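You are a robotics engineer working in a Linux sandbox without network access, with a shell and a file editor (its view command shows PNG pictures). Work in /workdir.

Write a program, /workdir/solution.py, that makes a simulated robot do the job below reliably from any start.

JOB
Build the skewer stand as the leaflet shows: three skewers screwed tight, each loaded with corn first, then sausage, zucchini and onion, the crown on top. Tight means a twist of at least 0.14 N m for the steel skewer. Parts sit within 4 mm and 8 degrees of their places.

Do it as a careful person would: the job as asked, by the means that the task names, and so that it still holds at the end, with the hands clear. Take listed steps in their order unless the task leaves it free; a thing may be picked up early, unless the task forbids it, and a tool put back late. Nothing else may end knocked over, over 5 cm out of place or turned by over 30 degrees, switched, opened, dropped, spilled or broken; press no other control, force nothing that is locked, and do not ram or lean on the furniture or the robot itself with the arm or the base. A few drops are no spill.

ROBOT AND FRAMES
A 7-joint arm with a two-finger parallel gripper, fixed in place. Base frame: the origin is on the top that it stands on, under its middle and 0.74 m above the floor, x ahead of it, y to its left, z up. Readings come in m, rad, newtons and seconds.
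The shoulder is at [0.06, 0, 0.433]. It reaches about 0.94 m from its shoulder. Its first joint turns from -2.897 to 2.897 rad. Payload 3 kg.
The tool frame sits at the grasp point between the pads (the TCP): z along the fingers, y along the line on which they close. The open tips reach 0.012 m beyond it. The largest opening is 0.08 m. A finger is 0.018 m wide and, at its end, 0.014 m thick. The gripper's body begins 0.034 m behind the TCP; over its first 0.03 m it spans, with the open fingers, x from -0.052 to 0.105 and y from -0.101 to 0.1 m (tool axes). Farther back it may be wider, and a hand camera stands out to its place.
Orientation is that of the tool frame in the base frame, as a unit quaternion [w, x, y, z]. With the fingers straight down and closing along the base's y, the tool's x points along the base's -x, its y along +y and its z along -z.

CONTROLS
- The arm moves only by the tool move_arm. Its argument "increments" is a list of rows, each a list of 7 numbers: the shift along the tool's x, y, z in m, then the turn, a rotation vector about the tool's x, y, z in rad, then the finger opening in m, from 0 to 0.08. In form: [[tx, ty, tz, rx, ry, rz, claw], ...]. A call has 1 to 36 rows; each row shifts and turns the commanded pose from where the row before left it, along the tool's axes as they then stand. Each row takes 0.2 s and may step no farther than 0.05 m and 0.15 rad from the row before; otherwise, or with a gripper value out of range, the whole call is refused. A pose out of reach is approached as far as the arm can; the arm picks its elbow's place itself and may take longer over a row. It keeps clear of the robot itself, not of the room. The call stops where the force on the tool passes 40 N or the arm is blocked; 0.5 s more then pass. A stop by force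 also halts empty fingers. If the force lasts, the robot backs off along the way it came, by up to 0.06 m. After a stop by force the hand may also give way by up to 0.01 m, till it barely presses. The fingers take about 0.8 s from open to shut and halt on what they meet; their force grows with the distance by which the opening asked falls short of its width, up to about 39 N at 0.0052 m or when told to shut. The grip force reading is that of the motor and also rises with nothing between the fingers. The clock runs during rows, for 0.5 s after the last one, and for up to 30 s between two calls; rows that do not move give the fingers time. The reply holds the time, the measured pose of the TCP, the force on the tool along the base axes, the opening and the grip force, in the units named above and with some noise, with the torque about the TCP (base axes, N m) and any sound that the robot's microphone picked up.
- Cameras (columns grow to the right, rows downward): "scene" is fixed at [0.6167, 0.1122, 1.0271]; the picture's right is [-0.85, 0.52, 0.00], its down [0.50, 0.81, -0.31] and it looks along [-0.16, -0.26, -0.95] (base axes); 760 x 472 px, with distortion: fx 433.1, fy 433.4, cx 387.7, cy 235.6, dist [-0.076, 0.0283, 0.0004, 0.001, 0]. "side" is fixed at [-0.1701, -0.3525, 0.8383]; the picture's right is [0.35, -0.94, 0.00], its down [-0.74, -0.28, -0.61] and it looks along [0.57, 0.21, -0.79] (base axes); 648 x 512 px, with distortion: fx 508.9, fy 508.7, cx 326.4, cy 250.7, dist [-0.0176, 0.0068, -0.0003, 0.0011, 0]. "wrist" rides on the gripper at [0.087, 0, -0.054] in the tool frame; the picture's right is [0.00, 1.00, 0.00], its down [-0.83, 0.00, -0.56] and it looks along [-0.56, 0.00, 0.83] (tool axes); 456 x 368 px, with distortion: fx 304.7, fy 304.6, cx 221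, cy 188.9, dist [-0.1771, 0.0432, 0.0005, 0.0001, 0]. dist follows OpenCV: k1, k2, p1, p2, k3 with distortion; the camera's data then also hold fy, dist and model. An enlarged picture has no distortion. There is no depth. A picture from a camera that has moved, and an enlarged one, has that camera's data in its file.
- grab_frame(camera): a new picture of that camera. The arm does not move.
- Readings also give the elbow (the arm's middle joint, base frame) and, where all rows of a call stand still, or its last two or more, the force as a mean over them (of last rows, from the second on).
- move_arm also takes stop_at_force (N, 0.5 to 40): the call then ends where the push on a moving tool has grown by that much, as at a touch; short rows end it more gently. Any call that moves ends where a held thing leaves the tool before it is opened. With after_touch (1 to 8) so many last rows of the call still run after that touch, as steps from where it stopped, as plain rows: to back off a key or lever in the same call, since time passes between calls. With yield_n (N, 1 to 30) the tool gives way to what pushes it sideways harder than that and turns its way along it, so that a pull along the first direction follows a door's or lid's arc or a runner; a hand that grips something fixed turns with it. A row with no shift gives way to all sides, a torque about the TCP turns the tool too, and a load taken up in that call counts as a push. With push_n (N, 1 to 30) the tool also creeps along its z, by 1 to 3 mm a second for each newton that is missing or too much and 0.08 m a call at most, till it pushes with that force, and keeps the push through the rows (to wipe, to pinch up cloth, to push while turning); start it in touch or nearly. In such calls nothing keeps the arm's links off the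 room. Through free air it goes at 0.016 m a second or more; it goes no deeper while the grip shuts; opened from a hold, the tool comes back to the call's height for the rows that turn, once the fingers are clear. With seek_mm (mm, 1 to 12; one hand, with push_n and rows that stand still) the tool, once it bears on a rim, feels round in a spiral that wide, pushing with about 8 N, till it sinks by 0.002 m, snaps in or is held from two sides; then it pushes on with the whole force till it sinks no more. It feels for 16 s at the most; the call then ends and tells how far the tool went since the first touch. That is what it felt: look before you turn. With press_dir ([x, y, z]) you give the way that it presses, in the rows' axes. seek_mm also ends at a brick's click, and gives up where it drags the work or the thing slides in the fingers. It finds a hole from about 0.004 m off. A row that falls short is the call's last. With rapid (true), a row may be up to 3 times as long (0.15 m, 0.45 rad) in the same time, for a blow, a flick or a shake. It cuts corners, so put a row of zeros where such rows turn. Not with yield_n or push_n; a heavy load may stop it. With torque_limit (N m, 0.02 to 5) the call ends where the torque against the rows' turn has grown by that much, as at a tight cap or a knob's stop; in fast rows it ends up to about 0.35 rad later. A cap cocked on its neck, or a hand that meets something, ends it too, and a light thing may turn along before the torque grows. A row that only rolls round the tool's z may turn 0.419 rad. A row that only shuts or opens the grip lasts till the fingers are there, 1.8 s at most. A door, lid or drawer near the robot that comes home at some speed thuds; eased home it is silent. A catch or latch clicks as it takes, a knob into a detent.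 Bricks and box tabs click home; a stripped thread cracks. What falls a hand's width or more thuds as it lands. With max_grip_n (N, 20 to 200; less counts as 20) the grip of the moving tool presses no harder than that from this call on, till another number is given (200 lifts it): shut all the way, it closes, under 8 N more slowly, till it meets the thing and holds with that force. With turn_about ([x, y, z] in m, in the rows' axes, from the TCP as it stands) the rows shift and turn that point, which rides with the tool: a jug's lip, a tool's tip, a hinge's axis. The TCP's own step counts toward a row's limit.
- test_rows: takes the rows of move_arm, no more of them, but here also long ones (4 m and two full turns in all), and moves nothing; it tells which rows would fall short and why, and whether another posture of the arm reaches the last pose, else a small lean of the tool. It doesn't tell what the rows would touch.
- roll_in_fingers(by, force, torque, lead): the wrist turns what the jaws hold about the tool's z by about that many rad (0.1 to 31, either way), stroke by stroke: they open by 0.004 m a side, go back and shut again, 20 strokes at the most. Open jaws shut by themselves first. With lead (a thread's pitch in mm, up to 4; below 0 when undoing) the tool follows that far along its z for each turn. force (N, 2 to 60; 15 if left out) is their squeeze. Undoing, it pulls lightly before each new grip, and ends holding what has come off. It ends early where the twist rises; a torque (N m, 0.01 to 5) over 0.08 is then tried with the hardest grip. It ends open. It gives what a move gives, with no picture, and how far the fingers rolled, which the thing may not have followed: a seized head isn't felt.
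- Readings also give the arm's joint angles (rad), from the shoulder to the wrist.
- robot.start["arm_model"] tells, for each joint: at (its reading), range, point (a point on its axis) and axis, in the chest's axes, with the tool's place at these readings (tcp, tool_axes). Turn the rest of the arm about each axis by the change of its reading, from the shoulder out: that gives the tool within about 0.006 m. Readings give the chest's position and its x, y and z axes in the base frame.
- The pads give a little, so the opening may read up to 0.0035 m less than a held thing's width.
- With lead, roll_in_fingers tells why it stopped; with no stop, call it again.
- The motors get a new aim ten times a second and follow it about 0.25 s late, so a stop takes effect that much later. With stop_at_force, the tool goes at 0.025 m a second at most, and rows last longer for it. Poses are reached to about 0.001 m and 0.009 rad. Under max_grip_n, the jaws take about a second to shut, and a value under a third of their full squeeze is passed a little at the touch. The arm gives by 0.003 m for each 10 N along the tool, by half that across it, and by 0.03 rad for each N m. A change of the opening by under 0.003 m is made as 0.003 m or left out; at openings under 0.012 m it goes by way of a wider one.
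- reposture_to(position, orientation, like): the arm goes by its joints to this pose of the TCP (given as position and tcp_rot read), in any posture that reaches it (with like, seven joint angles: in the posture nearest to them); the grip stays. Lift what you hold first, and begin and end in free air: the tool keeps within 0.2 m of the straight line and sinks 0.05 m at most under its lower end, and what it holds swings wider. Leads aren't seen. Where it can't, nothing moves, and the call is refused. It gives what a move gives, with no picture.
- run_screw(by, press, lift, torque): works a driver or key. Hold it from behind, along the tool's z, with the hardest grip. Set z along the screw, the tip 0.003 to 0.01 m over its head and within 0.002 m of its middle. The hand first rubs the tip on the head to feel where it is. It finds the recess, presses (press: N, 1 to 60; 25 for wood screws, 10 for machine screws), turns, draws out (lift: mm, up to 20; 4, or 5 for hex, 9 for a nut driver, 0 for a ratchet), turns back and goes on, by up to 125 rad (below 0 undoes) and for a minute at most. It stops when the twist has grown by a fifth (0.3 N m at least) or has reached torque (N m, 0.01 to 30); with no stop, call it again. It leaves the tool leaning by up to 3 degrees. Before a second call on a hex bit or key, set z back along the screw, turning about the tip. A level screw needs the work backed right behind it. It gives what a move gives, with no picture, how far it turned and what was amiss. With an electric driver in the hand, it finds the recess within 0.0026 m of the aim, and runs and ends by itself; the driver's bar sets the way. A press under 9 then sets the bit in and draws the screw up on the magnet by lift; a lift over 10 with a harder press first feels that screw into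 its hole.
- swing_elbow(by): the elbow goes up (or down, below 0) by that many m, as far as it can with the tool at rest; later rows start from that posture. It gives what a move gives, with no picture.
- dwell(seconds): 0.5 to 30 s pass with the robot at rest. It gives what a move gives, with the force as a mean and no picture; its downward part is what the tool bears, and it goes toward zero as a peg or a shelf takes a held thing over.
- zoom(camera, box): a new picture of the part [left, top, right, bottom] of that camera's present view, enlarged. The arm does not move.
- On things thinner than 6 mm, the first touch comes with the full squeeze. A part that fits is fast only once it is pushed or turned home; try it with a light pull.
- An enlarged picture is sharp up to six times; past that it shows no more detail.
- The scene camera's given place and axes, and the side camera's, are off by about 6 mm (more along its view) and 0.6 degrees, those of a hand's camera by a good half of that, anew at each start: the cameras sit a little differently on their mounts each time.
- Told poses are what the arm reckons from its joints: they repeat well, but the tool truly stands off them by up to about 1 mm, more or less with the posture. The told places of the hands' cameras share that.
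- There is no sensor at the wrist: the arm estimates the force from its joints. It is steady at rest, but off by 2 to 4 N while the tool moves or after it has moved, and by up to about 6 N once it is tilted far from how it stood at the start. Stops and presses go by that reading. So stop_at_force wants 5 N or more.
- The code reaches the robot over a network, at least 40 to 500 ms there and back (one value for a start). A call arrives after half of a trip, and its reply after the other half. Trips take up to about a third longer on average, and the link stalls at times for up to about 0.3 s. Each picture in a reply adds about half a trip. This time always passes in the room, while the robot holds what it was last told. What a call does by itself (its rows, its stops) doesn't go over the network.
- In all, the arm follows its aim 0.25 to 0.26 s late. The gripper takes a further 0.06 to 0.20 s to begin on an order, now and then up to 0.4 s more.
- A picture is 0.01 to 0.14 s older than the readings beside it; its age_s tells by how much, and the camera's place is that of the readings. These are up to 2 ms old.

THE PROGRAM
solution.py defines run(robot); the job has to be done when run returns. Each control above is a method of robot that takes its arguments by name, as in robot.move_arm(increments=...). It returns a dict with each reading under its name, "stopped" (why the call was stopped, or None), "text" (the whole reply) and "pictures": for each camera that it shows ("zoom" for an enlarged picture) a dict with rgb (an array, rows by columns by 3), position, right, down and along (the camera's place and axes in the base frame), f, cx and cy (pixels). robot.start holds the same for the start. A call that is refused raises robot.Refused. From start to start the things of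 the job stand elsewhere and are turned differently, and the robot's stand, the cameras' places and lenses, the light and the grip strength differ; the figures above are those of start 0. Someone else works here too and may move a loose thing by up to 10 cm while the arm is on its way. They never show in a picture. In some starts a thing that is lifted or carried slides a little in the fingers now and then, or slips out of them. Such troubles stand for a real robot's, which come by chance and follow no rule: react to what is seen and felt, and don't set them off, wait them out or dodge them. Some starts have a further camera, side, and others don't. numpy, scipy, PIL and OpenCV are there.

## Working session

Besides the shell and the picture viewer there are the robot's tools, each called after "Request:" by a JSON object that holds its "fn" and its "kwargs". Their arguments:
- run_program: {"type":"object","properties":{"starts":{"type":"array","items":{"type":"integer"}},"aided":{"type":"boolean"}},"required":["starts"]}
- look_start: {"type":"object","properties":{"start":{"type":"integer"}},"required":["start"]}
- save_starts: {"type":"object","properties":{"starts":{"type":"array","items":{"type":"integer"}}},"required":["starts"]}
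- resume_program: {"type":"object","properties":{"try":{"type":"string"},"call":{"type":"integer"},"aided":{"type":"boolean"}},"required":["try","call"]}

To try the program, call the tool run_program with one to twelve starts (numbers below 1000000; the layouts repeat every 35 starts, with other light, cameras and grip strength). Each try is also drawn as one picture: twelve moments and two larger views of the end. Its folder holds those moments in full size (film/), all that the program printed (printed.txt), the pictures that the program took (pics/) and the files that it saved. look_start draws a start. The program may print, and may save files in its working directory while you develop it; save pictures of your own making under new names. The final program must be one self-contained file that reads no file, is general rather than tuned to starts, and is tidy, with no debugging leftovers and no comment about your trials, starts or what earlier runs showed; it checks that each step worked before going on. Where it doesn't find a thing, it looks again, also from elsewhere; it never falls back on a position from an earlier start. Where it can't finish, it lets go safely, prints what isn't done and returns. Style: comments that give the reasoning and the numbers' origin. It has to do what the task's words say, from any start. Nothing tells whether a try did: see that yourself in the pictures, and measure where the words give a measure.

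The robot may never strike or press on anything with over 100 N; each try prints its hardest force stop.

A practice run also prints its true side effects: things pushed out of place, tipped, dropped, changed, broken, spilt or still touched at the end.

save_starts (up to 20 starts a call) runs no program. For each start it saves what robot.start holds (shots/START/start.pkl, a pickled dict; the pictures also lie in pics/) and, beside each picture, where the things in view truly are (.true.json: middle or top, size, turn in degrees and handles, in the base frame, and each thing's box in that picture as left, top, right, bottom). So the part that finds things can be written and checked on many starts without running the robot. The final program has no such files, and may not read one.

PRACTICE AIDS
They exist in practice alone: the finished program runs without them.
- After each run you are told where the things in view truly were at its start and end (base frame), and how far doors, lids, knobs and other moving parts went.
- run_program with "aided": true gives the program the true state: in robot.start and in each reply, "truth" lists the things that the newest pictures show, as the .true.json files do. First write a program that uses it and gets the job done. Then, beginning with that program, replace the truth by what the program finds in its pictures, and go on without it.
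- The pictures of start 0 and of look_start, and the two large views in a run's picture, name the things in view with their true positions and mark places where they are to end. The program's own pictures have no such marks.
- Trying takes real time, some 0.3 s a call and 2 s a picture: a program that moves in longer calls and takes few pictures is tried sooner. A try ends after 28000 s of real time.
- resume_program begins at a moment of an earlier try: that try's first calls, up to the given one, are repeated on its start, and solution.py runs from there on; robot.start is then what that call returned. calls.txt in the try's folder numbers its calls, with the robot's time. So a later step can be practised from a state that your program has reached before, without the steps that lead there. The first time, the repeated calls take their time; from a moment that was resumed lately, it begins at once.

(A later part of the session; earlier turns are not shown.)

Request:
{"fn": "run_program", "kwargs": {"starts": [324,325,326,327,328,329,330,331,332,333,334]}}

```text
start 324: the program ran to its end; ended at 1241 s after 592 calls; force stops 0; side effects: none; picture: runs/084_start324/film.png
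truly, at the start (base frame, m): skewer pan middle [0.32, -0.313, 0.013], turned -169.0 degrees; corn wheel middle [0.628, -0.225, 0.023], turned 180.0 degrees; sausage slice middle [0.729, -0.353, 0.013], turned 123.0 degrees; zucchini slice middle [0.642, -0.116, 0.011], turned -27.0 degrees; onion slice middle [0.621, -0.476, 0.021], turned -65.0 degrees; corn wheel middle [0.5, -0.299, 0.023], turned -88.0 degrees; sausage slice middle [0.385, -0.461, 0.013], turned -109.0 degrees; zucchini slice middle [0.541, -0.113, 0.011], turned 71.0 degrees; onion slice middle [0.553, -0.445, 0.021], turned -89.0 degrees; corn wheel middle [0.467, -0.198, 0.023], turned -179.0 degrees; sausage slice middle [0.495, -0.441, 0.022], turned -151.0 degrees; zucchini slice middle [0.707, -0.463, 0.011], turned 176.0 degrees; onion slice middle [0.56, -0.236, 0.021], turned 94.0 degrees; skewer crown middle [0.143, -0.276, 0.017], turned 173.0 degrees; steel skewer middle [0.176, -0.417, 0.078], turned 156.0 degrees; steel skewer middle [0.115, -0.403, 0.078], turned -164.0 degrees
truly, at the end (base frame, m): skewer pan middle [0.32, -0.311, 0.013], turned -170.0 degrees; corn wheel middle [0.353, -0.295, 0.046], turned 32.0 degrees; sausage slice middle [0.354, -0.295, 0.073], turned -122.0 degrees; zucchini slice middle [0.353, -0.295, 0.097], turned 89.0 degrees; onion slice middle [0.353, -0.295, 0.12], turned 81.0 degrees; corn wheel middle [0.282, -0.308, 0.046], turned -19.0 degrees; sausage slice middle [0.281, -0.309, 0.073], turned -38.0 degrees; zucchini slice middle [0.282, -0.308, 0.097], turned 6.0 degrees; onion slice middle [0.329, -0.363, 0.12], turned 71.0 degrees; corn wheel middle [0.33, -0.364, 0.046], turned -64.0 degrees; sausage slice middle [0.329,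 -0.363, 0.073], turned -8.0 degrees; zucchini slice middle [0.329, -0.364, 0.097], turned -89.0 degrees; onion slice middle [0.281, -0.308, 0.12], turned -38.0 degrees; skewer crown middle [0.323, -0.332, 0.149], turned -169.0 degrees; steel skewer middle [0.282, -0.308, 0.092], turned -106.0 degrees; steel skewer middle [0.329, -0.364, 0.092], turned -42.0 degrees
Try 1 to screw on skewer 1 failed: stopped in row 4: the held thing left the tool; the commanded pose is now the measured one
Try 1 to screw on skewer 3 failed: stopped in row 4: the held thing left the tool; the commanded pose is now the measured one
Try 1 to put zucchini on skewer 2 failed: the zucchini does not look as it should
The stand is built.

start 325: the program ran to its end; ended at 940 s after 541 calls; force stops 0; side effects: none; picture: runs/084_start325/film.png
truly, at the start (base frame, m): skewer pan middle [0.344, -0.277, 0.013], turned -178.0 degrees; corn wheel middle [0.602, -0.073, 0.014], turned -136.0 degrees; sausage slice middle [0.376, -0.409, 0.013], turned -92.0 degrees; zucchini slice middle [0.705, -0.192, 0.011], turned 113.0 degrees; onion slice middle [0.669, -0.509, 0.012], turned 5.0 degrees; corn wheel middle [0.606, -0.152, 0.023], turned -95.0 degrees; sausage slice middle [0.621, -0.329, 0.022], turned 60.0 degrees; zucchini slice middle [0.72, -0.304, 0.011], turned 83.0 degrees; onion slice middle [0.494, -0.087, 0.012], turned 22.0 degrees; corn wheel middle [0.382, -0.097, 0.014], turned -57.0 degrees; sausage slice middle [0.605, -0.481, 0.013], turned -65.0 degrees; zucchini slice middle [0.597, -0.221, 0.02], turned -25.0 degrees; onion slice middle [0.529, -0.321, 0.021], turned -90.0 degrees; skewer crown middle [0.113, -0.178, 0.017], turned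 -156.0 degrees; steel skewer middle [0.202, -0.4, 0.078], turned -165.0 degrees; steel skewer middle [0.134, -0.356, 0.078], turned -152.0 degrees
truly, at the end (base frame, m): skewer pan middle [0.343, -0.276, 0.013], turned -179.0 degrees; corn wheel middle [0.379, -0.266, 0.046], turned -74.0 degrees; sausage slice middle [0.306, -0.267, 0.073], turned -29.0 degrees; zucchini slice middle [0.344, -0.329, 0.097], turned -156.0 degrees; onion slice middle [0.379, -0.266, 0.12], turned 74.0 degrees; corn wheel middle [0.344, -0.328, 0.046], turned 71.0 degrees; sausage slice middle [0.344, -0.328, 0.073], turned -179.0 degrees; zucchini slice middle [0.379, -0.266, 0.097], turned -178.0 degrees; onion slice middle [0.344, -0.329, 0.12], turned -24.0 degrees; corn wheel middle [0.307, -0.267, 0.046], turned -100.0 degrees; sausage slice middle [0.379, -0.266, 0.073], turned -110.0 degrees; zucchini slice middle [0.306, -0.267, 0.097], turned 7.0 degrees; onion slice middle [0.306, -0.267, 0.12], turned 128.0 degrees; skewer crown middle [0.343, -0.298, 0.149], turned -179.0 degrees; steel skewer middle [0.306, -0.267, 0.092], turned -148.0 degrees; steel skewer middle [0.344, -0.329, 0.092], turned -106.0 degrees
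The stand is built.

start 326: the program ran to its end; ended at 972 s after 599 calls; force stops 0; side effects: none; picture: runs/084_start326/film.png
truly, at the start (base frame, m): skewer pan middle [0.377, -0.297, 0.013], turned -176.0 degrees; corn wheel middle [0.748, -0.22, 0.014], turned 16.0 degrees; sausage slice middle [0.658, -0.517, 0.013], turned -176.0 degrees; zucchini slice middle [0.756, -0.293, 0.011], turned -93.0 degrees; onion slice middle [0.721, -0.384, 0.019], turned -2.0 degrees; corn wheel middle [0.52, -0.313, 0.023], turned -14.0 degrees; sausage slice middle [0.558, -0.092, 0.013], turned 5.0 degrees; zucchini slice middle [0.768, -0.133, 0.011], turned 49.0 degrees; onion slice middle [0.663, -0.244, 0.021], turned 106.0 degrees; corn wheel middle [0.608, -0.175, 0.023], turned -2.0 degrees; sausage slice middle [0.682, -0.083, 0.013], turned -56.0 degrees; zucchini slice middle [0.364, -0.113, 0.011], turned 59.0 degrees; onion slice middle [0.572, -0.242, 0.021], turned 7.0 degrees; skewer crown middle [0.153, -0.258, 0.017], turned 178.0 degrees; steel skewer middle [0.244, -0.341, 0.078], turned -156.0 degrees; steel skewer middle [0.24, -0.412, 0.078], turned -175.0 degrees
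truly, at the end (base frame, m): skewer pan middle [0.378, -0.295, 0.013], turned -175.0 degrees; corn wheel middle [0.414, -0.282, 0.046], turned -9.0 degrees; sausage slice middle [0.414, -0.283, 0.073], turned 46.0 degrees; zucchini slice middle [0.383, -0.349, 0.097], turned -7.0 degrees; onion slice middle [0.413, -0.283, 0.12], turned 34.0 degrees; corn wheel middle [0.342, -0.29, 0.046], turned -47.0 degrees; sausage slice middle [0.341, -0.289, 0.073], turned 32.0 degrees; zucchini slice middle [0.414, -0.282, 0.097], turned 152.0 degrees; onion slice middle [0.383, -0.349, 0.12], turned -137.0 degrees; corn wheel middle [0.382, -0.349, 0.046], turned 175.0 degrees; sausage slice middle [0.383, -0.349, 0.073], turned -82.0 degrees; zucchini slice middle [0.342, -0.29, 0.097], turned -87.0 degrees; onion slice middle [0.342, -0.289, 0.12], turned -153.0 degrees; skewer crown middle [0.38, -0.318, 0.149], turned -176.0 degrees; steel skewer middle [0.341, -0.289, 0.092], turned 59.0 degrees; steel skewer middle [0.414, -0.283, 0.092], turned -21.0 degrees
Try 1 to put sausage on skewer 2 failed: there is no way to reach the sausage
Try 1 to put the crown on failed: stopped in row 5: the held thing left the tool; the commanded pose is now the measured one
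The stand is built.

start 327: the program ran to its end; ended at 1221 s after 617 calls; force stops 0; side effects: none; picture: runs/084_start327/film.png
truly, at the start (base frame, m): skewer pan middle [0.33, -0.313, 0.013], turned 180.0 degrees; corn wheel middle [0.71, -0.151, 0.014], turned -156.0 degrees; sausage slice middle [0.727, -0.44, 0.013], turned -50.0 degrees; zucchini slice middle [0.552, -0.248, 0.02], turned -177.0 degrees; onion slice middle [0.472, -0.423, 0.021], turned 174.0 degrees; corn wheel middle [0.545, -0.011, 0.014], turned -147.0 degrees; sausage slice middle [0.33, -0.446, 0.013], turned 169.0 degrees; zucchini slice middle [0.395, -0.028, 0.011], turned 77.0 degrees; onion slice middle [0.603, -0.581, 0.012], turned 10.0 degrees; corn wheel middle [0.482, -0.225, 0.023], turned -100.0 degrees; sausage slice middle [0.735, -0.496, 0.013], turned -175.0 degrees; zucchini slice middle [0.48, -0.298, 0.02], turned -83.0 degrees; onion slice middle [0.717, -0.363, 0.012], turned 24.0 degrees; skewer crown middle [0.255, -0.113, 0.017], turned 10.0 degrees; steel skewer middle [0.199, -0.367, 0.078], turned 167.0 degrees; steel skewer middle [0.108, -0.366, 0.078], turned 160.0 degrees
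truly, at the end (base frame, m): skewer pan middle [0.331, -0.312, 0.013], turned -179.0 degrees; corn wheel middle [0.333, -0.365, 0.046], turned -65.0 degrees; sausage slice middle [0.332, -0.365, 0.073], turned 54.0 degrees; zucchini slice middle [0.332, -0.365, 0.097], turned -54.0 degrees; onion slice middle [0.295, -0.304, 0.12], turned 25.0 degrees; corn wheel middle [0.367, -0.302, 0.046], turned -116.0 degrees; sausage slice middle [0.294, -0.303, 0.073], turned -152.0 degrees; zucchini slice middle [0.367, -0.301, 0.097], turned 108.0 degrees; onion slice middle [0.332, -0.366, 0.12], turned -123.0 degrees; corn wheel middle [0.295, -0.303, 0.046], turned -76.0 degrees; sausage slice middle [0.367, -0.302, 0.073], turned 100.0 degrees; zucchini slice middle [0.294, -0.303, 0.097], turned -149.0 degrees; onion slice middle [0.367, -0.302, 0.12], turned 55.0 degrees; skewer crown middle [0.34, -0.319, 0.149], turned -59.0 degrees; steel skewer middle [0.294, -0.303, 0.092], turned -132.0 degrees; steel skewer middle [0.332, -0.365, 0.092], turned -102.0 degrees
Try 1 to put corn on skewer 2 failed: the corn does not look as it should
The stand is built.

start 328: the program ran to its end; ended at 961 s after 533 calls; force stops 0; side effects: none; picture: runs/084_start328/film.png
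truly, at the start (base frame, m): skewer pan middle [0.28, -0.313, 0.013], turned 180.0 degrees; corn wheel middle [0.578, -0.225, 0.023], turned 180.0 degrees; sausage slice middle [0.409, -0.343, 0.022], turned -83.0 degrees; zucchini slice middle [0.644, -0.573, 0.011], turned -176.0 degrees; onion slice middle [0.428, -0.222, 0.021], turned -33.0 degrees; corn wheel middle [0.35, -0.095, 0.014], turned -15.0 degrees; sausage slice middle [0.464, -0.463, 0.022], turned -17.0 degrees; zucchini slice middle [0.662, -0.169, 0.011], turned 37.0 degrees; onion slice middle [0.238, -0.455, 0.012], turned 7.0 degrees; corn wheel middle [0.67, -0.413, 0.014], turned -55.0 degrees; sausage slice middle [0.455, -0.118, 0.013], turned 64.0 degrees; zucchini slice middle [0.504, -0.242, 0.02], turned -70.0 degrees; onion slice middle [0.655, -0.298, 0.012], turned 115.0 degrees; skewer crown middle [0.119, -0.239, 0.017], turned 156.0 degrees; steel skewer middle [0.117, -0.43, 0.078], turned -162.0 degrees; steel skewer middle [0.057, -0.443, 0.078], turned -177.0 degrees
truly, at the end (base frame, m): skewer pan middle [0.282, -0.314, 0.013], turned 180.0 degrees; corn wheel middle [0.246, -0.305, 0.046], turned 165.0 degrees; sausage slice middle [0.319, -0.304, 0.073], turned -158.0 degrees; zucchini slice middle [0.283, -0.368, 0.097], turned -78.0 degrees; onion slice middle [0.246, -0.304, 0.12], turned -39.0 degrees; corn wheel middle [0.319, -0.304, 0.046], turned -105.0 degrees; sausage slice middle [0.246, -0.304, 0.073], turned 42.0 degrees; zucchini slice middle [0.246, -0.304, 0.097], turned 6.0 degrees; onion slice middle [0.319, -0.304, 0.12], turned 22.0 degrees; corn wheel middle [0.282, -0.367, 0.046], turned 27.0 degrees; sausage slice middle [0.282, -0.368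, 0.073], turned -157.0 degrees; zucchini slice middle [0.318, -0.304, 0.097], turned -86.0 degrees; onion slice middle [0.282, -0.368, 0.12], turned -157.0 degrees; skewer crown middle [0.282, -0.336, 0.149], turned 180.0 degrees; steel skewer middle [0.319, -0.305, 0.092], turned 78.0 degrees; steel skewer middle [0.246, -0.304, 0.092], turned -51.0 degrees
The stand is built.

start 329: the program ran to its end; ended at 1209 s after 661 calls; force stops 0; side effects: none; picture: runs/084_start329/film.png
truly, at the start (base frame, m): skewer pan middle [0.305, 0.389, 0.013], turned -91.0 degrees; corn wheel middle [0.483, 0.717, 0.014], turned -99.0 degrees; sausage slice middle [0.356, 0.669, 0.022], turned -40.0 degrees; zucchini slice middle [0.362, 0.776, 0.011], turned -57.0 degrees; onion slice middle [0.557, 0.633, 0.012], turned -177.0 degrees; corn wheel middle [0.06, 0.607, 0.014], turned 29.0 degrees; sausage slice middle [0.094, 0.456, 0.013], turned 117.0 degrees; zucchini slice middle [0.032, 0.701, 0.011], turned -20.0 degrees; onion slice middle [0.27, 0.601, 0.021], turned 148.0 degrees; corn wheel middle [0.175, 0.532, 0.023], turned -10.0 degrees; sausage slice middle [0.253, 0.723, 0.019], turned 142.0 degrees; zucchini slice middle [0.087, 0.373, 0.011], turned 115.0 degrees; onion slice middle [0.396, 0.53, 0.021], turned 41.0 degrees; skewer crown middle [0.2, 0.156, 0.017], turned -110.0 degrees; steel skewer middle [0.396, 0.222, 0.078], turned -53.0 degrees; steel skewer middle [0.344, 0.162, 0.078], turned -104.0 degrees
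truly, at the end (base frame, m): skewer pan middle [0.303, 0.39, 0.013], turned -91.0 degrees; corn wheel middle [0.294, 0.427, 0.046], turned 98.0 degrees; sausage slice middle [0.356, 0.389, 0.073], turned 118.0 degrees; zucchini slice middle [0.357, 0.389, 0.097], turned 43.0 degrees; onion slice middle [0.295, 0.427, 0.12], turned 138.0 degrees; corn wheel middle [0.357, 0.39, 0.046], turned 147.0 degrees; sausage slice middle [0.293, 0.354, 0.073], turned -56.0 degrees; zucchini slice middle [0.294, 0.427, 0.097], turned 31.0 degrees; onion slice middle [0.357, 0.39, 0.12], turned -92.0 degrees; corn wheel middle [0.294, 0.354, 0.046], turned -26.0 degrees; sausage slice middle [0.295, 0.427, 0.073], turned -107.0 degrees; zucchini slice middle [0.293, 0.354, 0.097], turned -14.0 degrees; onion slice middle [0.294, 0.354, 0.12], turned 85.0 degrees; skewer crown middle [0.326, 0.391, 0.149], turned -92.0 degrees; steel skewer middle [0.293, 0.354, 0.092], turned -24.0 degrees; steel skewer middle [0.357, 0.389, 0.092], turned -61.0 degrees
Try 1 to put corn on skewer 3 failed: the corn has slid in the fingers
The stand is built.

start 330: the program ran to its end; ended at 1084 s after 578 calls; force stops 0; side effects: none; picture: runs/084_start330/film.png
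truly, at the start (base frame, m): skewer pan middle [0.349, -0.094, 0.013], turned -134.0 degrees; corn wheel middle [0.583, -0.057, 0.023], turned -138.0 degrees; sausage slice middle [0.37, 0.116, 0.019], turned -148.0 degrees; zucchini slice middle [0.8, -0.018, 0.011], turned 23.0 degrees; onion slice middle [0.675, 0.138, 0.012], turned -149.0 degrees; corn wheel middle [0.327, 0.255, 0.014], turned -4.0 degrees; sausage slice middle [0.52, -0.014, 0.022], turned 96.0 degrees; zucchini slice middle [0.532, -0.111, 0.02], turned -25.0 degrees; onion slice middle [0.48, -0.163, 0.012], turned -133.0 degrees; corn wheel middle [0.524, 0.172, 0.023], turned -6.0 degrees; sausage slice middle [0.276, 0.036, 0.013], turned 50.0 degrees; zucchini slice middle [0.574, 0.246, 0.011], turned 26.0 degrees; onion slice middle [0.728, -0.103, 0.012], turned 165.0 degrees; skewer crown middle [0.158, -0.248, 0.017], turned -129.0 degrees; steel skewer middle [0.389, -0.239, 0.078], turned -153.0 degrees; steel skewer middle [0.298, -0.33, 0.078], turned -157.0 degrees
truly, at the end (base frame, m): skewer pan middle [0.348, -0.091, 0.013], turned -134.0 degrees; corn wheel middle [0.316, -0.11, 0.046], turned -107.0 degrees; sausage slice middle [0.365, -0.058, 0.073], turned -173.0 degrees; zucchini slice middle [0.366, -0.059, 0.097], turned 137.0 degrees; onion slice middle [0.366, -0.058, 0.12], turned -134.0 degrees; corn wheel middle [0.366, -0.058, 0.046], turned -47.0 degrees; sausage slice middle [0.386, -0.129, 0.073], turned 82.0 degrees; zucchini slice middle [0.315, -0.111, 0.097], turned -98.0 degrees; onion slice middle [0.315, -0.111, 0.12], turned -117.0 degrees; corn wheel middle [0.386, -0.128, 0.046], turned -58.0 degrees; sausage slice middle [0.315, -0.111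, 0.073], turned -8.0 degrees; zucchini slice middle [0.386, -0.128, 0.097], turned 118.0 degrees; onion slice middle [0.386, -0.128, 0.12], turned 54.0 degrees; skewer crown middle [0.358, -0.089, 0.149], turned -13.0 degrees; steel skewer middle [0.316, -0.111, 0.092], turned -113.0 degrees; steel skewer middle [0.386, -0.128, 0.092], turned -20.0 degrees
The stand is built.

start 331: the program ran to its end; ended at 1057 s after 586 calls; force stops 0; side effects: none; picture: runs/084_start331/film.png
truly, at the start (base frame, m): skewer pan middle [0.345, 0.317, 0.013], turned -76.0 degrees; corn wheel middle [0.23, 0.655, 0.023], turned -89.0 degrees; sausage slice middle [0.393, 0.721, 0.013], turned 151.0 degrees; zucchini slice middle [0.286, 0.536, 0.02], turned 97.0 degrees; onion slice middle [0.377, 0.625, 0.021], turned 48.0 degrees; corn wheel middle [0.419, 0.527, 0.023], turned 165.0 degrees; sausage slice middle [0.357, 0.489, 0.022], turned -119.0 degrees; zucchini slice middle [0.16, 0.389, 0.011], turned 92.0 degrees; onion slice middle [0.546, 0.602, 0.012], turned -122.0 degrees; corn wheel middle [0.026, 0.422, 0.014], turned 79.0 degrees; sausage slice middle [0.272, 0.731, 0.013], turned 89.0 degrees; zucchini slice middle [0.072, 0.545, 0.011], turned 98.0 degrees; onion slice middle [0.48, 0.717, 0.012], turned 33.0 degrees; skewer crown middle [0.235, 0.105, 0.017], turned -109.0 degrees; steel skewer middle [0.425, 0.173, 0.078], turned -73.0 degrees; steel skewer middle [0.345, 0.05, 0.078], turned -84.0 degrees
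truly, at the end (base frame, m): skewer pan middle [0.344, 0.317, 0.013], turned -75.0 degrees; corn wheel middle [0.326, 0.349, 0.046], turned 30.0 degrees; sausage slice middle [0.396, 0.331, 0.073], turned -96.0 degrees; zucchini slice middle [0.396, 0.33, 0.097], turned 122.0 degrees; onion slice middle [0.345, 0.279, 0.12], turned 131.0 degrees; corn wheel middle [0.343, 0.279, 0.046], turned -113.0 degrees; sausage slice middle [0.344, 0.279, 0.073], turned -60.0 degrees; zucchini slice middle [0.344, 0.28, 0.097], turned 39.0 degrees; onion slice middle [0.396, 0.331, 0.12], turned 119.0 degrees; corn wheel middle [0.396, 0.331, 0.046], turned -169.0 degrees; sausage slice middle [0.325, 0.35, 0.073], turned -166.0 degrees; zucchini slice middle [0.326, 0.35, 0.097], turned -121.0 degrees; onion slice middle [0.325, 0.35, 0.12], turned 99.0 degrees; skewer crown middle [0.365, 0.322, 0.149], turned -76.0 degrees; steel skewer middle [0.344, 0.279, 0.092], turned 3.0 degrees; steel skewer middle [0.396, 0.331, 0.092], turned -16.0 degrees
Try 1 to screw on skewer 1 failed: stopped in row 4: the held thing left the tool; the commanded pose is now the measured one
The stand is built.

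start 332: the program ran to its end; ended at 1204 s after 574 calls; force stops 0; side effects: none; picture: runs/084_start332/film.png
truly, at the start (base frame, m): skewer pan middle [0.473, -0.004, 0.013], turned -126.0 degrees; corn wheel middle [0.792, 0.236, 0.014], turned 39.0 degrees; sausage slice middle [0.402, 0.216, 0.013], turned -137.0 degrees; zucchini slice middle [0.704, 0.305, 0.011], turned -138.0 degrees; onion slice middle [0.863, 0.132, 0.012], turned -110.0 degrees; corn wheel middle [0.628, 0.157, 0.023], turned -158.0 degrees; sausage slice middle [0.686, 0.085, 0.022], turned -21.0 degrees; zucchini slice middle [0.625, 0.377, 0.011], turned 29.0 degrees; onion slice middle [0.692, 0.2, 0.021], turned -19.0 degrees; corn wheel middle [0.331, 0.073, 0.014], turned -79.0 degrees; sausage slice middle [0.634, 0.058, 0.022], turned -47.0 degrees; zucchini slice middle [0.499, 0.35, 0.011], turned -31.0 degrees; onion slice middle [0.84, 0.015, 0.012], turned 154.0 degrees; skewer crown middle [0.32, -0.115, 0.017], turned -140.0 degrees; steel skewer middle [0.44, -0.165, 0.078], turned -156.0 degrees; steel skewer middle [0.365, -0.208, 0.078], turned -109.0 degrees
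truly, at the end (base frame, m): skewer pan middle [0.471, -0.001, 0.013], turned -126.0 degrees; corn wheel middle [0.484, 0.034, 0.046], turned 137.0 degrees; sausage slice middle [0.485, 0.034, 0.073], turned 5.0 degrees; zucchini slice middle [0.514, -0.032, 0.097], turned -39.0 degrees; onion slice middle [0.484, 0.034, 0.12], turned -41.0 degrees; corn wheel middle [0.514, -0.032, 0.046], turned -81.0 degrees; sausage slice middle [0.514, -0.032, 0.073], turned 48.0 degrees; zucchini slice middle [0.485, 0.035, 0.097], turned -89.0 degrees; onion slice middle [0.442, -0.024, 0.12], turned 59.0 degrees; corn wheel middle [0.441, -0.024, 0.046], turned -48.0 degrees; sausage slice middle [0.442, -0.024, 0.073], turned -31.0 degrees; zucchini slice middle [0.441, -0.024, 0.097], turned 29.0 degrees; onion slice middle [0.514, -0.032, 0.12], turned -115.0 degrees; skewer crown middle [0.488, -0.014, 0.149], turned -126.0 degrees; steel skewer middle [0.442, -0.025, 0.092], turned 26.0 degrees; steel skewer middle [0.514, -0.032, 0.092], turned -32.0 degrees
Try 1 to put sausage on skewer 2 failed: the sausage does not look as it should
The stand is built.

start 333: the program ran to its end; ended at 1110 s after 517 calls; force stops 0; side effects: none; picture: runs/084_start333/film.png
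truly, at the start (base frame, m): skewer pan middle [0.282, -0.305, 0.013], turned 176.0 degrees; corn wheel middle [0.414, -0.301, 0.023], turned -175.0 degrees; sausage slice middle [0.555, -0.575, 0.013], turned -146.0 degrees; zucchini slice middle [0.67, -0.339, 0.011], turned -65.0 degrees; onion slice middle [0.664, -0.234, 0.012], turned -12.0 degrees; corn wheel middle [0.335, -0.13, 0.014], turned -114.0 degrees; sausage slice middle [0.267, -0.445, 0.013], turned -26.0 degrees; zucchini slice middle [0.412, -0.115, 0.011], turned -5.0 degrees; onion slice middle [0.545, -0.47, 0.021], turned 134.0 degrees; corn wheel middle [0.592, -0.225, 0.023], turned -158.0 degrees; sausage slice middle [0.439, -0.237, 0.022], turned -174.0 degrees; zucchini slice middle [0.332, -0.454, 0.011], turned -174.0 degrees; onion slice middle [0.43, -0.446, 0.021], turned -49.0 degrees; skewer crown middle [0.122, -0.293, 0.017], turned 179.0 degrees; steel skewer middle [0.149, -0.449, 0.078], turned 176.0 degrees; steel skewer middle [0.076, -0.404, 0.078], turned -160.0 degrees
truly, at the end (base frame, m): skewer pan middle [0.284, -0.303, 0.013], turned 177.0 degrees; corn wheel middle [0.249, -0.291, 0.046], turned 121.0 degrees; sausage slice middle [0.28, -0.357, 0.073], turned -172.0 degrees; zucchini slice middle [0.281, -0.357, 0.097], turned 36.0 degrees; onion slice middle [0.281, -0.357, 0.12], turned 76.0 degrees; corn wheel middle [0.32, -0.296, 0.046], turned 167.0 degrees; sausage slice middle [0.248, -0.291, 0.073], turned 3.0 degrees; zucchini slice middle [0.32, -0.296, 0.097], turned -45.0 degrees; onion slice middle [0.321, -0.296, 0.12], turned 146.0 degrees; corn wheel middle [0.281, -0.357, 0.046], turned -42.0 degrees; sausage slice middle [0.32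, -0.296, 0.073], turned 145.0 degrees; zucchini slice middle [0.248, -0.291, 0.097], turned -118.0 degrees; onion slice middle [0.248, -0.292, 0.12], turned -6.0 degrees; skewer crown middle [0.293, -0.31, 0.149], turned -63.0 degrees; steel skewer middle [0.248, -0.292, 0.092], turned 8.0 degrees; steel skewer middle [0.321, -0.296, 0.092], turned 9.0 degrees
The stand is built.

start 334: the program ran to its end; ended at 1008 s after 570 calls; force stops 0; side effects: none; picture: runs/084_start334/film.png
truly, at the start (base frame, m): skewer pan middle [0.48, 0.046, 0.013], turned -134.0 degrees; corn wheel middle [0.482, 0.436, 0.014], turned -111.0 degrees; sausage slice middle [0.615, 0.351, 0.022], turned 74.0 degrees; zucchini slice middle [0.654, 0.302, 0.02], turned -118.0 degrees; onion slice middle [0.639, 0.178, 0.021], turned -176.0 degrees; corn wheel middle [0.516, 0.339, 0.02], turned -18.0 degrees; sausage slice middle [0.57, 0.259, 0.022], turned -132.0 degrees; zucchini slice middle [0.697, 0.387, 0.011], turned 59.0 degrees; onion slice middle [0.82, 0.122, 0.012], turned -113.0 degrees; corn wheel middle [0.762, 0.326, 0.014], turned -58.0 degrees; sausage slice middle [0.623, 0.081, 0.022], turned 120.0 degrees; zucchini slice middle [0.41, 0.334, 0.011], turned 1.0 degrees; onion slice middle [0.394, 0.157, 0.012], turned -142.0 degrees; skewer crown middle [0.223, 0.031, 0.017], turned -120.0 degrees; steel skewer middle [0.422, -0.096, 0.078], turned -152.0 degrees; steel skewer middle [0.351, -0.132, 0.078], turned -149.0 degrees
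truly, at the end (base frame, m): skewer pan middle [0.48, 0.049, 0.013], turned -134.0 degrees; corn wheel middle [0.448, 0.029, 0.046], turned -163.0 degrees; sausage slice middle [0.519, 0.012, 0.073], turned -115.0 degrees; zucchini slice middle [0.499, 0.082, 0.097], turned -147.0 degrees; onion slice middle [0.498, 0.082, 0.12], turned 156.0 degrees; corn wheel middle [0.499, 0.082, 0.046], turned 12.0 degrees; sausage slice middle [0.499, 0.082, 0.073], turned -158.0 degrees; zucchini slice middle [0.519, 0.012, 0.097], turned 172.0 degrees; onion slice middle [0.519, 0.012, 0.12], turned 0.0 degrees; corn wheel middle [0.519, 0.012, 0.046], turned 3.0 degrees; sausage slice middle [0.448, 0.029, 0.073], turned -37.0 degrees; zucchini slice middle [0.449, 0.03, 0.097], turned -118.0 degrees; onion slice middle [0.448, 0.03, 0.12], turned -82.0 degrees; skewer crown middle [0.496, 0.034, 0.149], turned -134.0 degrees; steel skewer middle [0.448, 0.029, 0.092], turned -32.0 degrees; steel skewer middle [0.499, 0.082, 0.092], turned -28.0 degrees
The stand is built.
```

```bash
cd /workdir && md5sum solution.py final_082.py runs/084_start334/solution.py; D="runs/082_* runs/083_* runs/084_*"; for d in $D; do cat $d/printed.txt; done > /tmp/all.txt; echo built $(grep -c "The stand is built" /tmp/all.txt); for p in "left the tool" "has slid" "has slipped" "does not look|not where it was" "no way to" "not between" "twist felt" "could not be seen" "Not done"; do n=0; for d in $D; do grep -qE "$p" $d/printed.txt && n=$((n+1)); done; echo "$p: $(grep -cE "$p" /tmp/all.txt) times in $n tries"; done; grep "left the tool" /tmp/all.txt | sed -E 's/Try [0-9] to (screw on skewer|put the crown|put [a-z]+).*/\1/' | sort | uniq -c; echo total setbacks $(grep -c "^Try" /tmp/all.txt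)
```

```text
0bb27bd3da3097ac91c8f34464fe03ef  solution.py
0bb27bd3da3097ac91c8f34464fe03ef  final_082.py
0bb27bd3da3097ac91c8f34464fe03ef  runs/084_start334/solution.py
built 35
left the tool: 16 times in 10 tries
has slid: 4 times in 3 tries
has slipped: 0 times in 0 tries
does not look|not where it was: 14 times in 14 tries
no way to: 4 times in 3 tries
not between: 1 times in 1 tries
twist felt: 0 times in 0 tries
could not be seen: 0 times in 0 tries
Not done: 0 times in 0 tries
      3 put corn
      1 put onion
      2 put the crown
     10 screw on skewer
total setbacks 39
```

View /workdir/runs/084_start326/film.png

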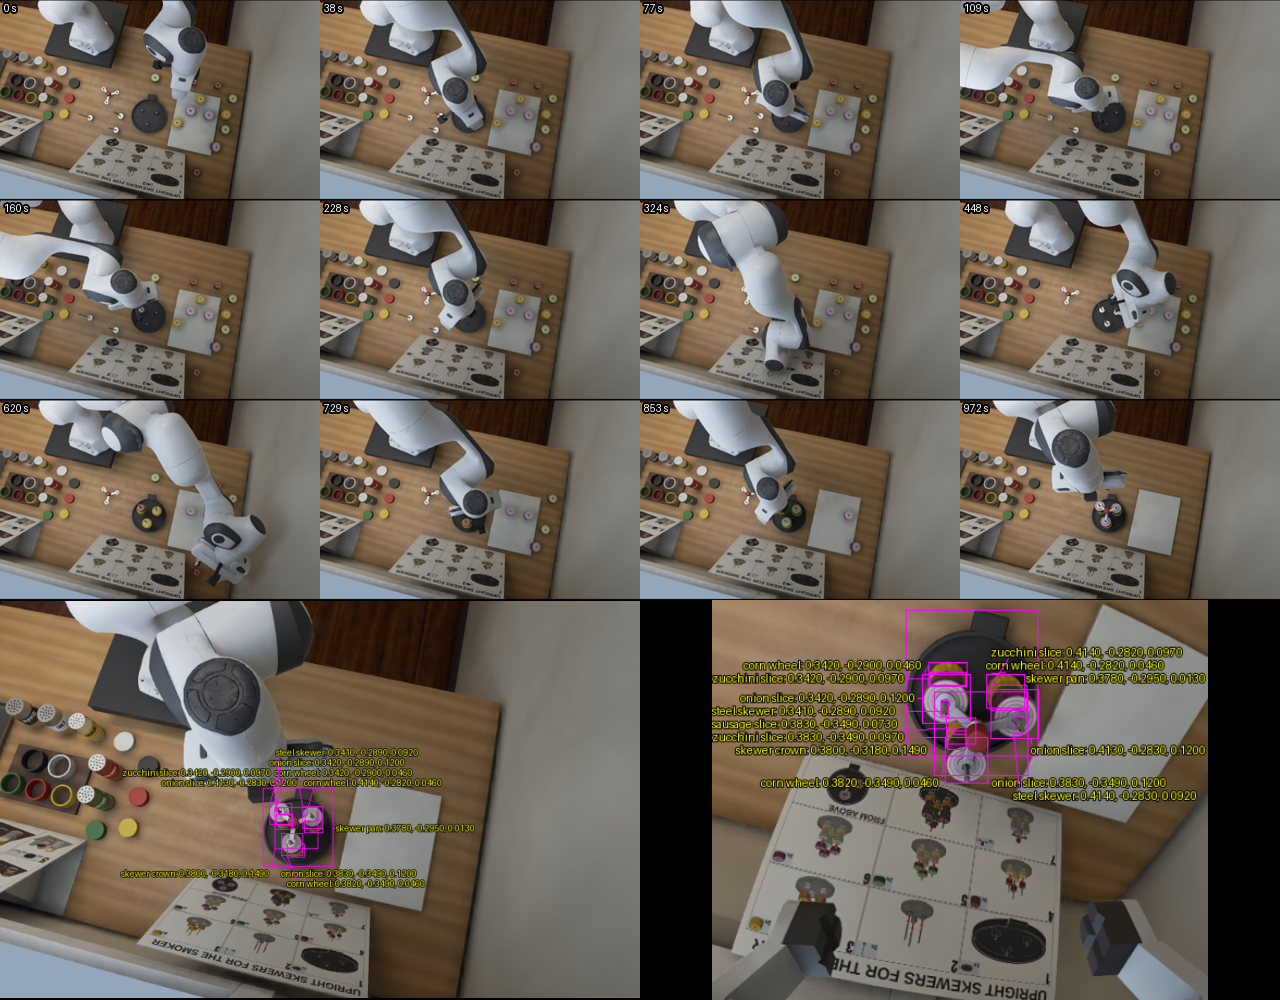

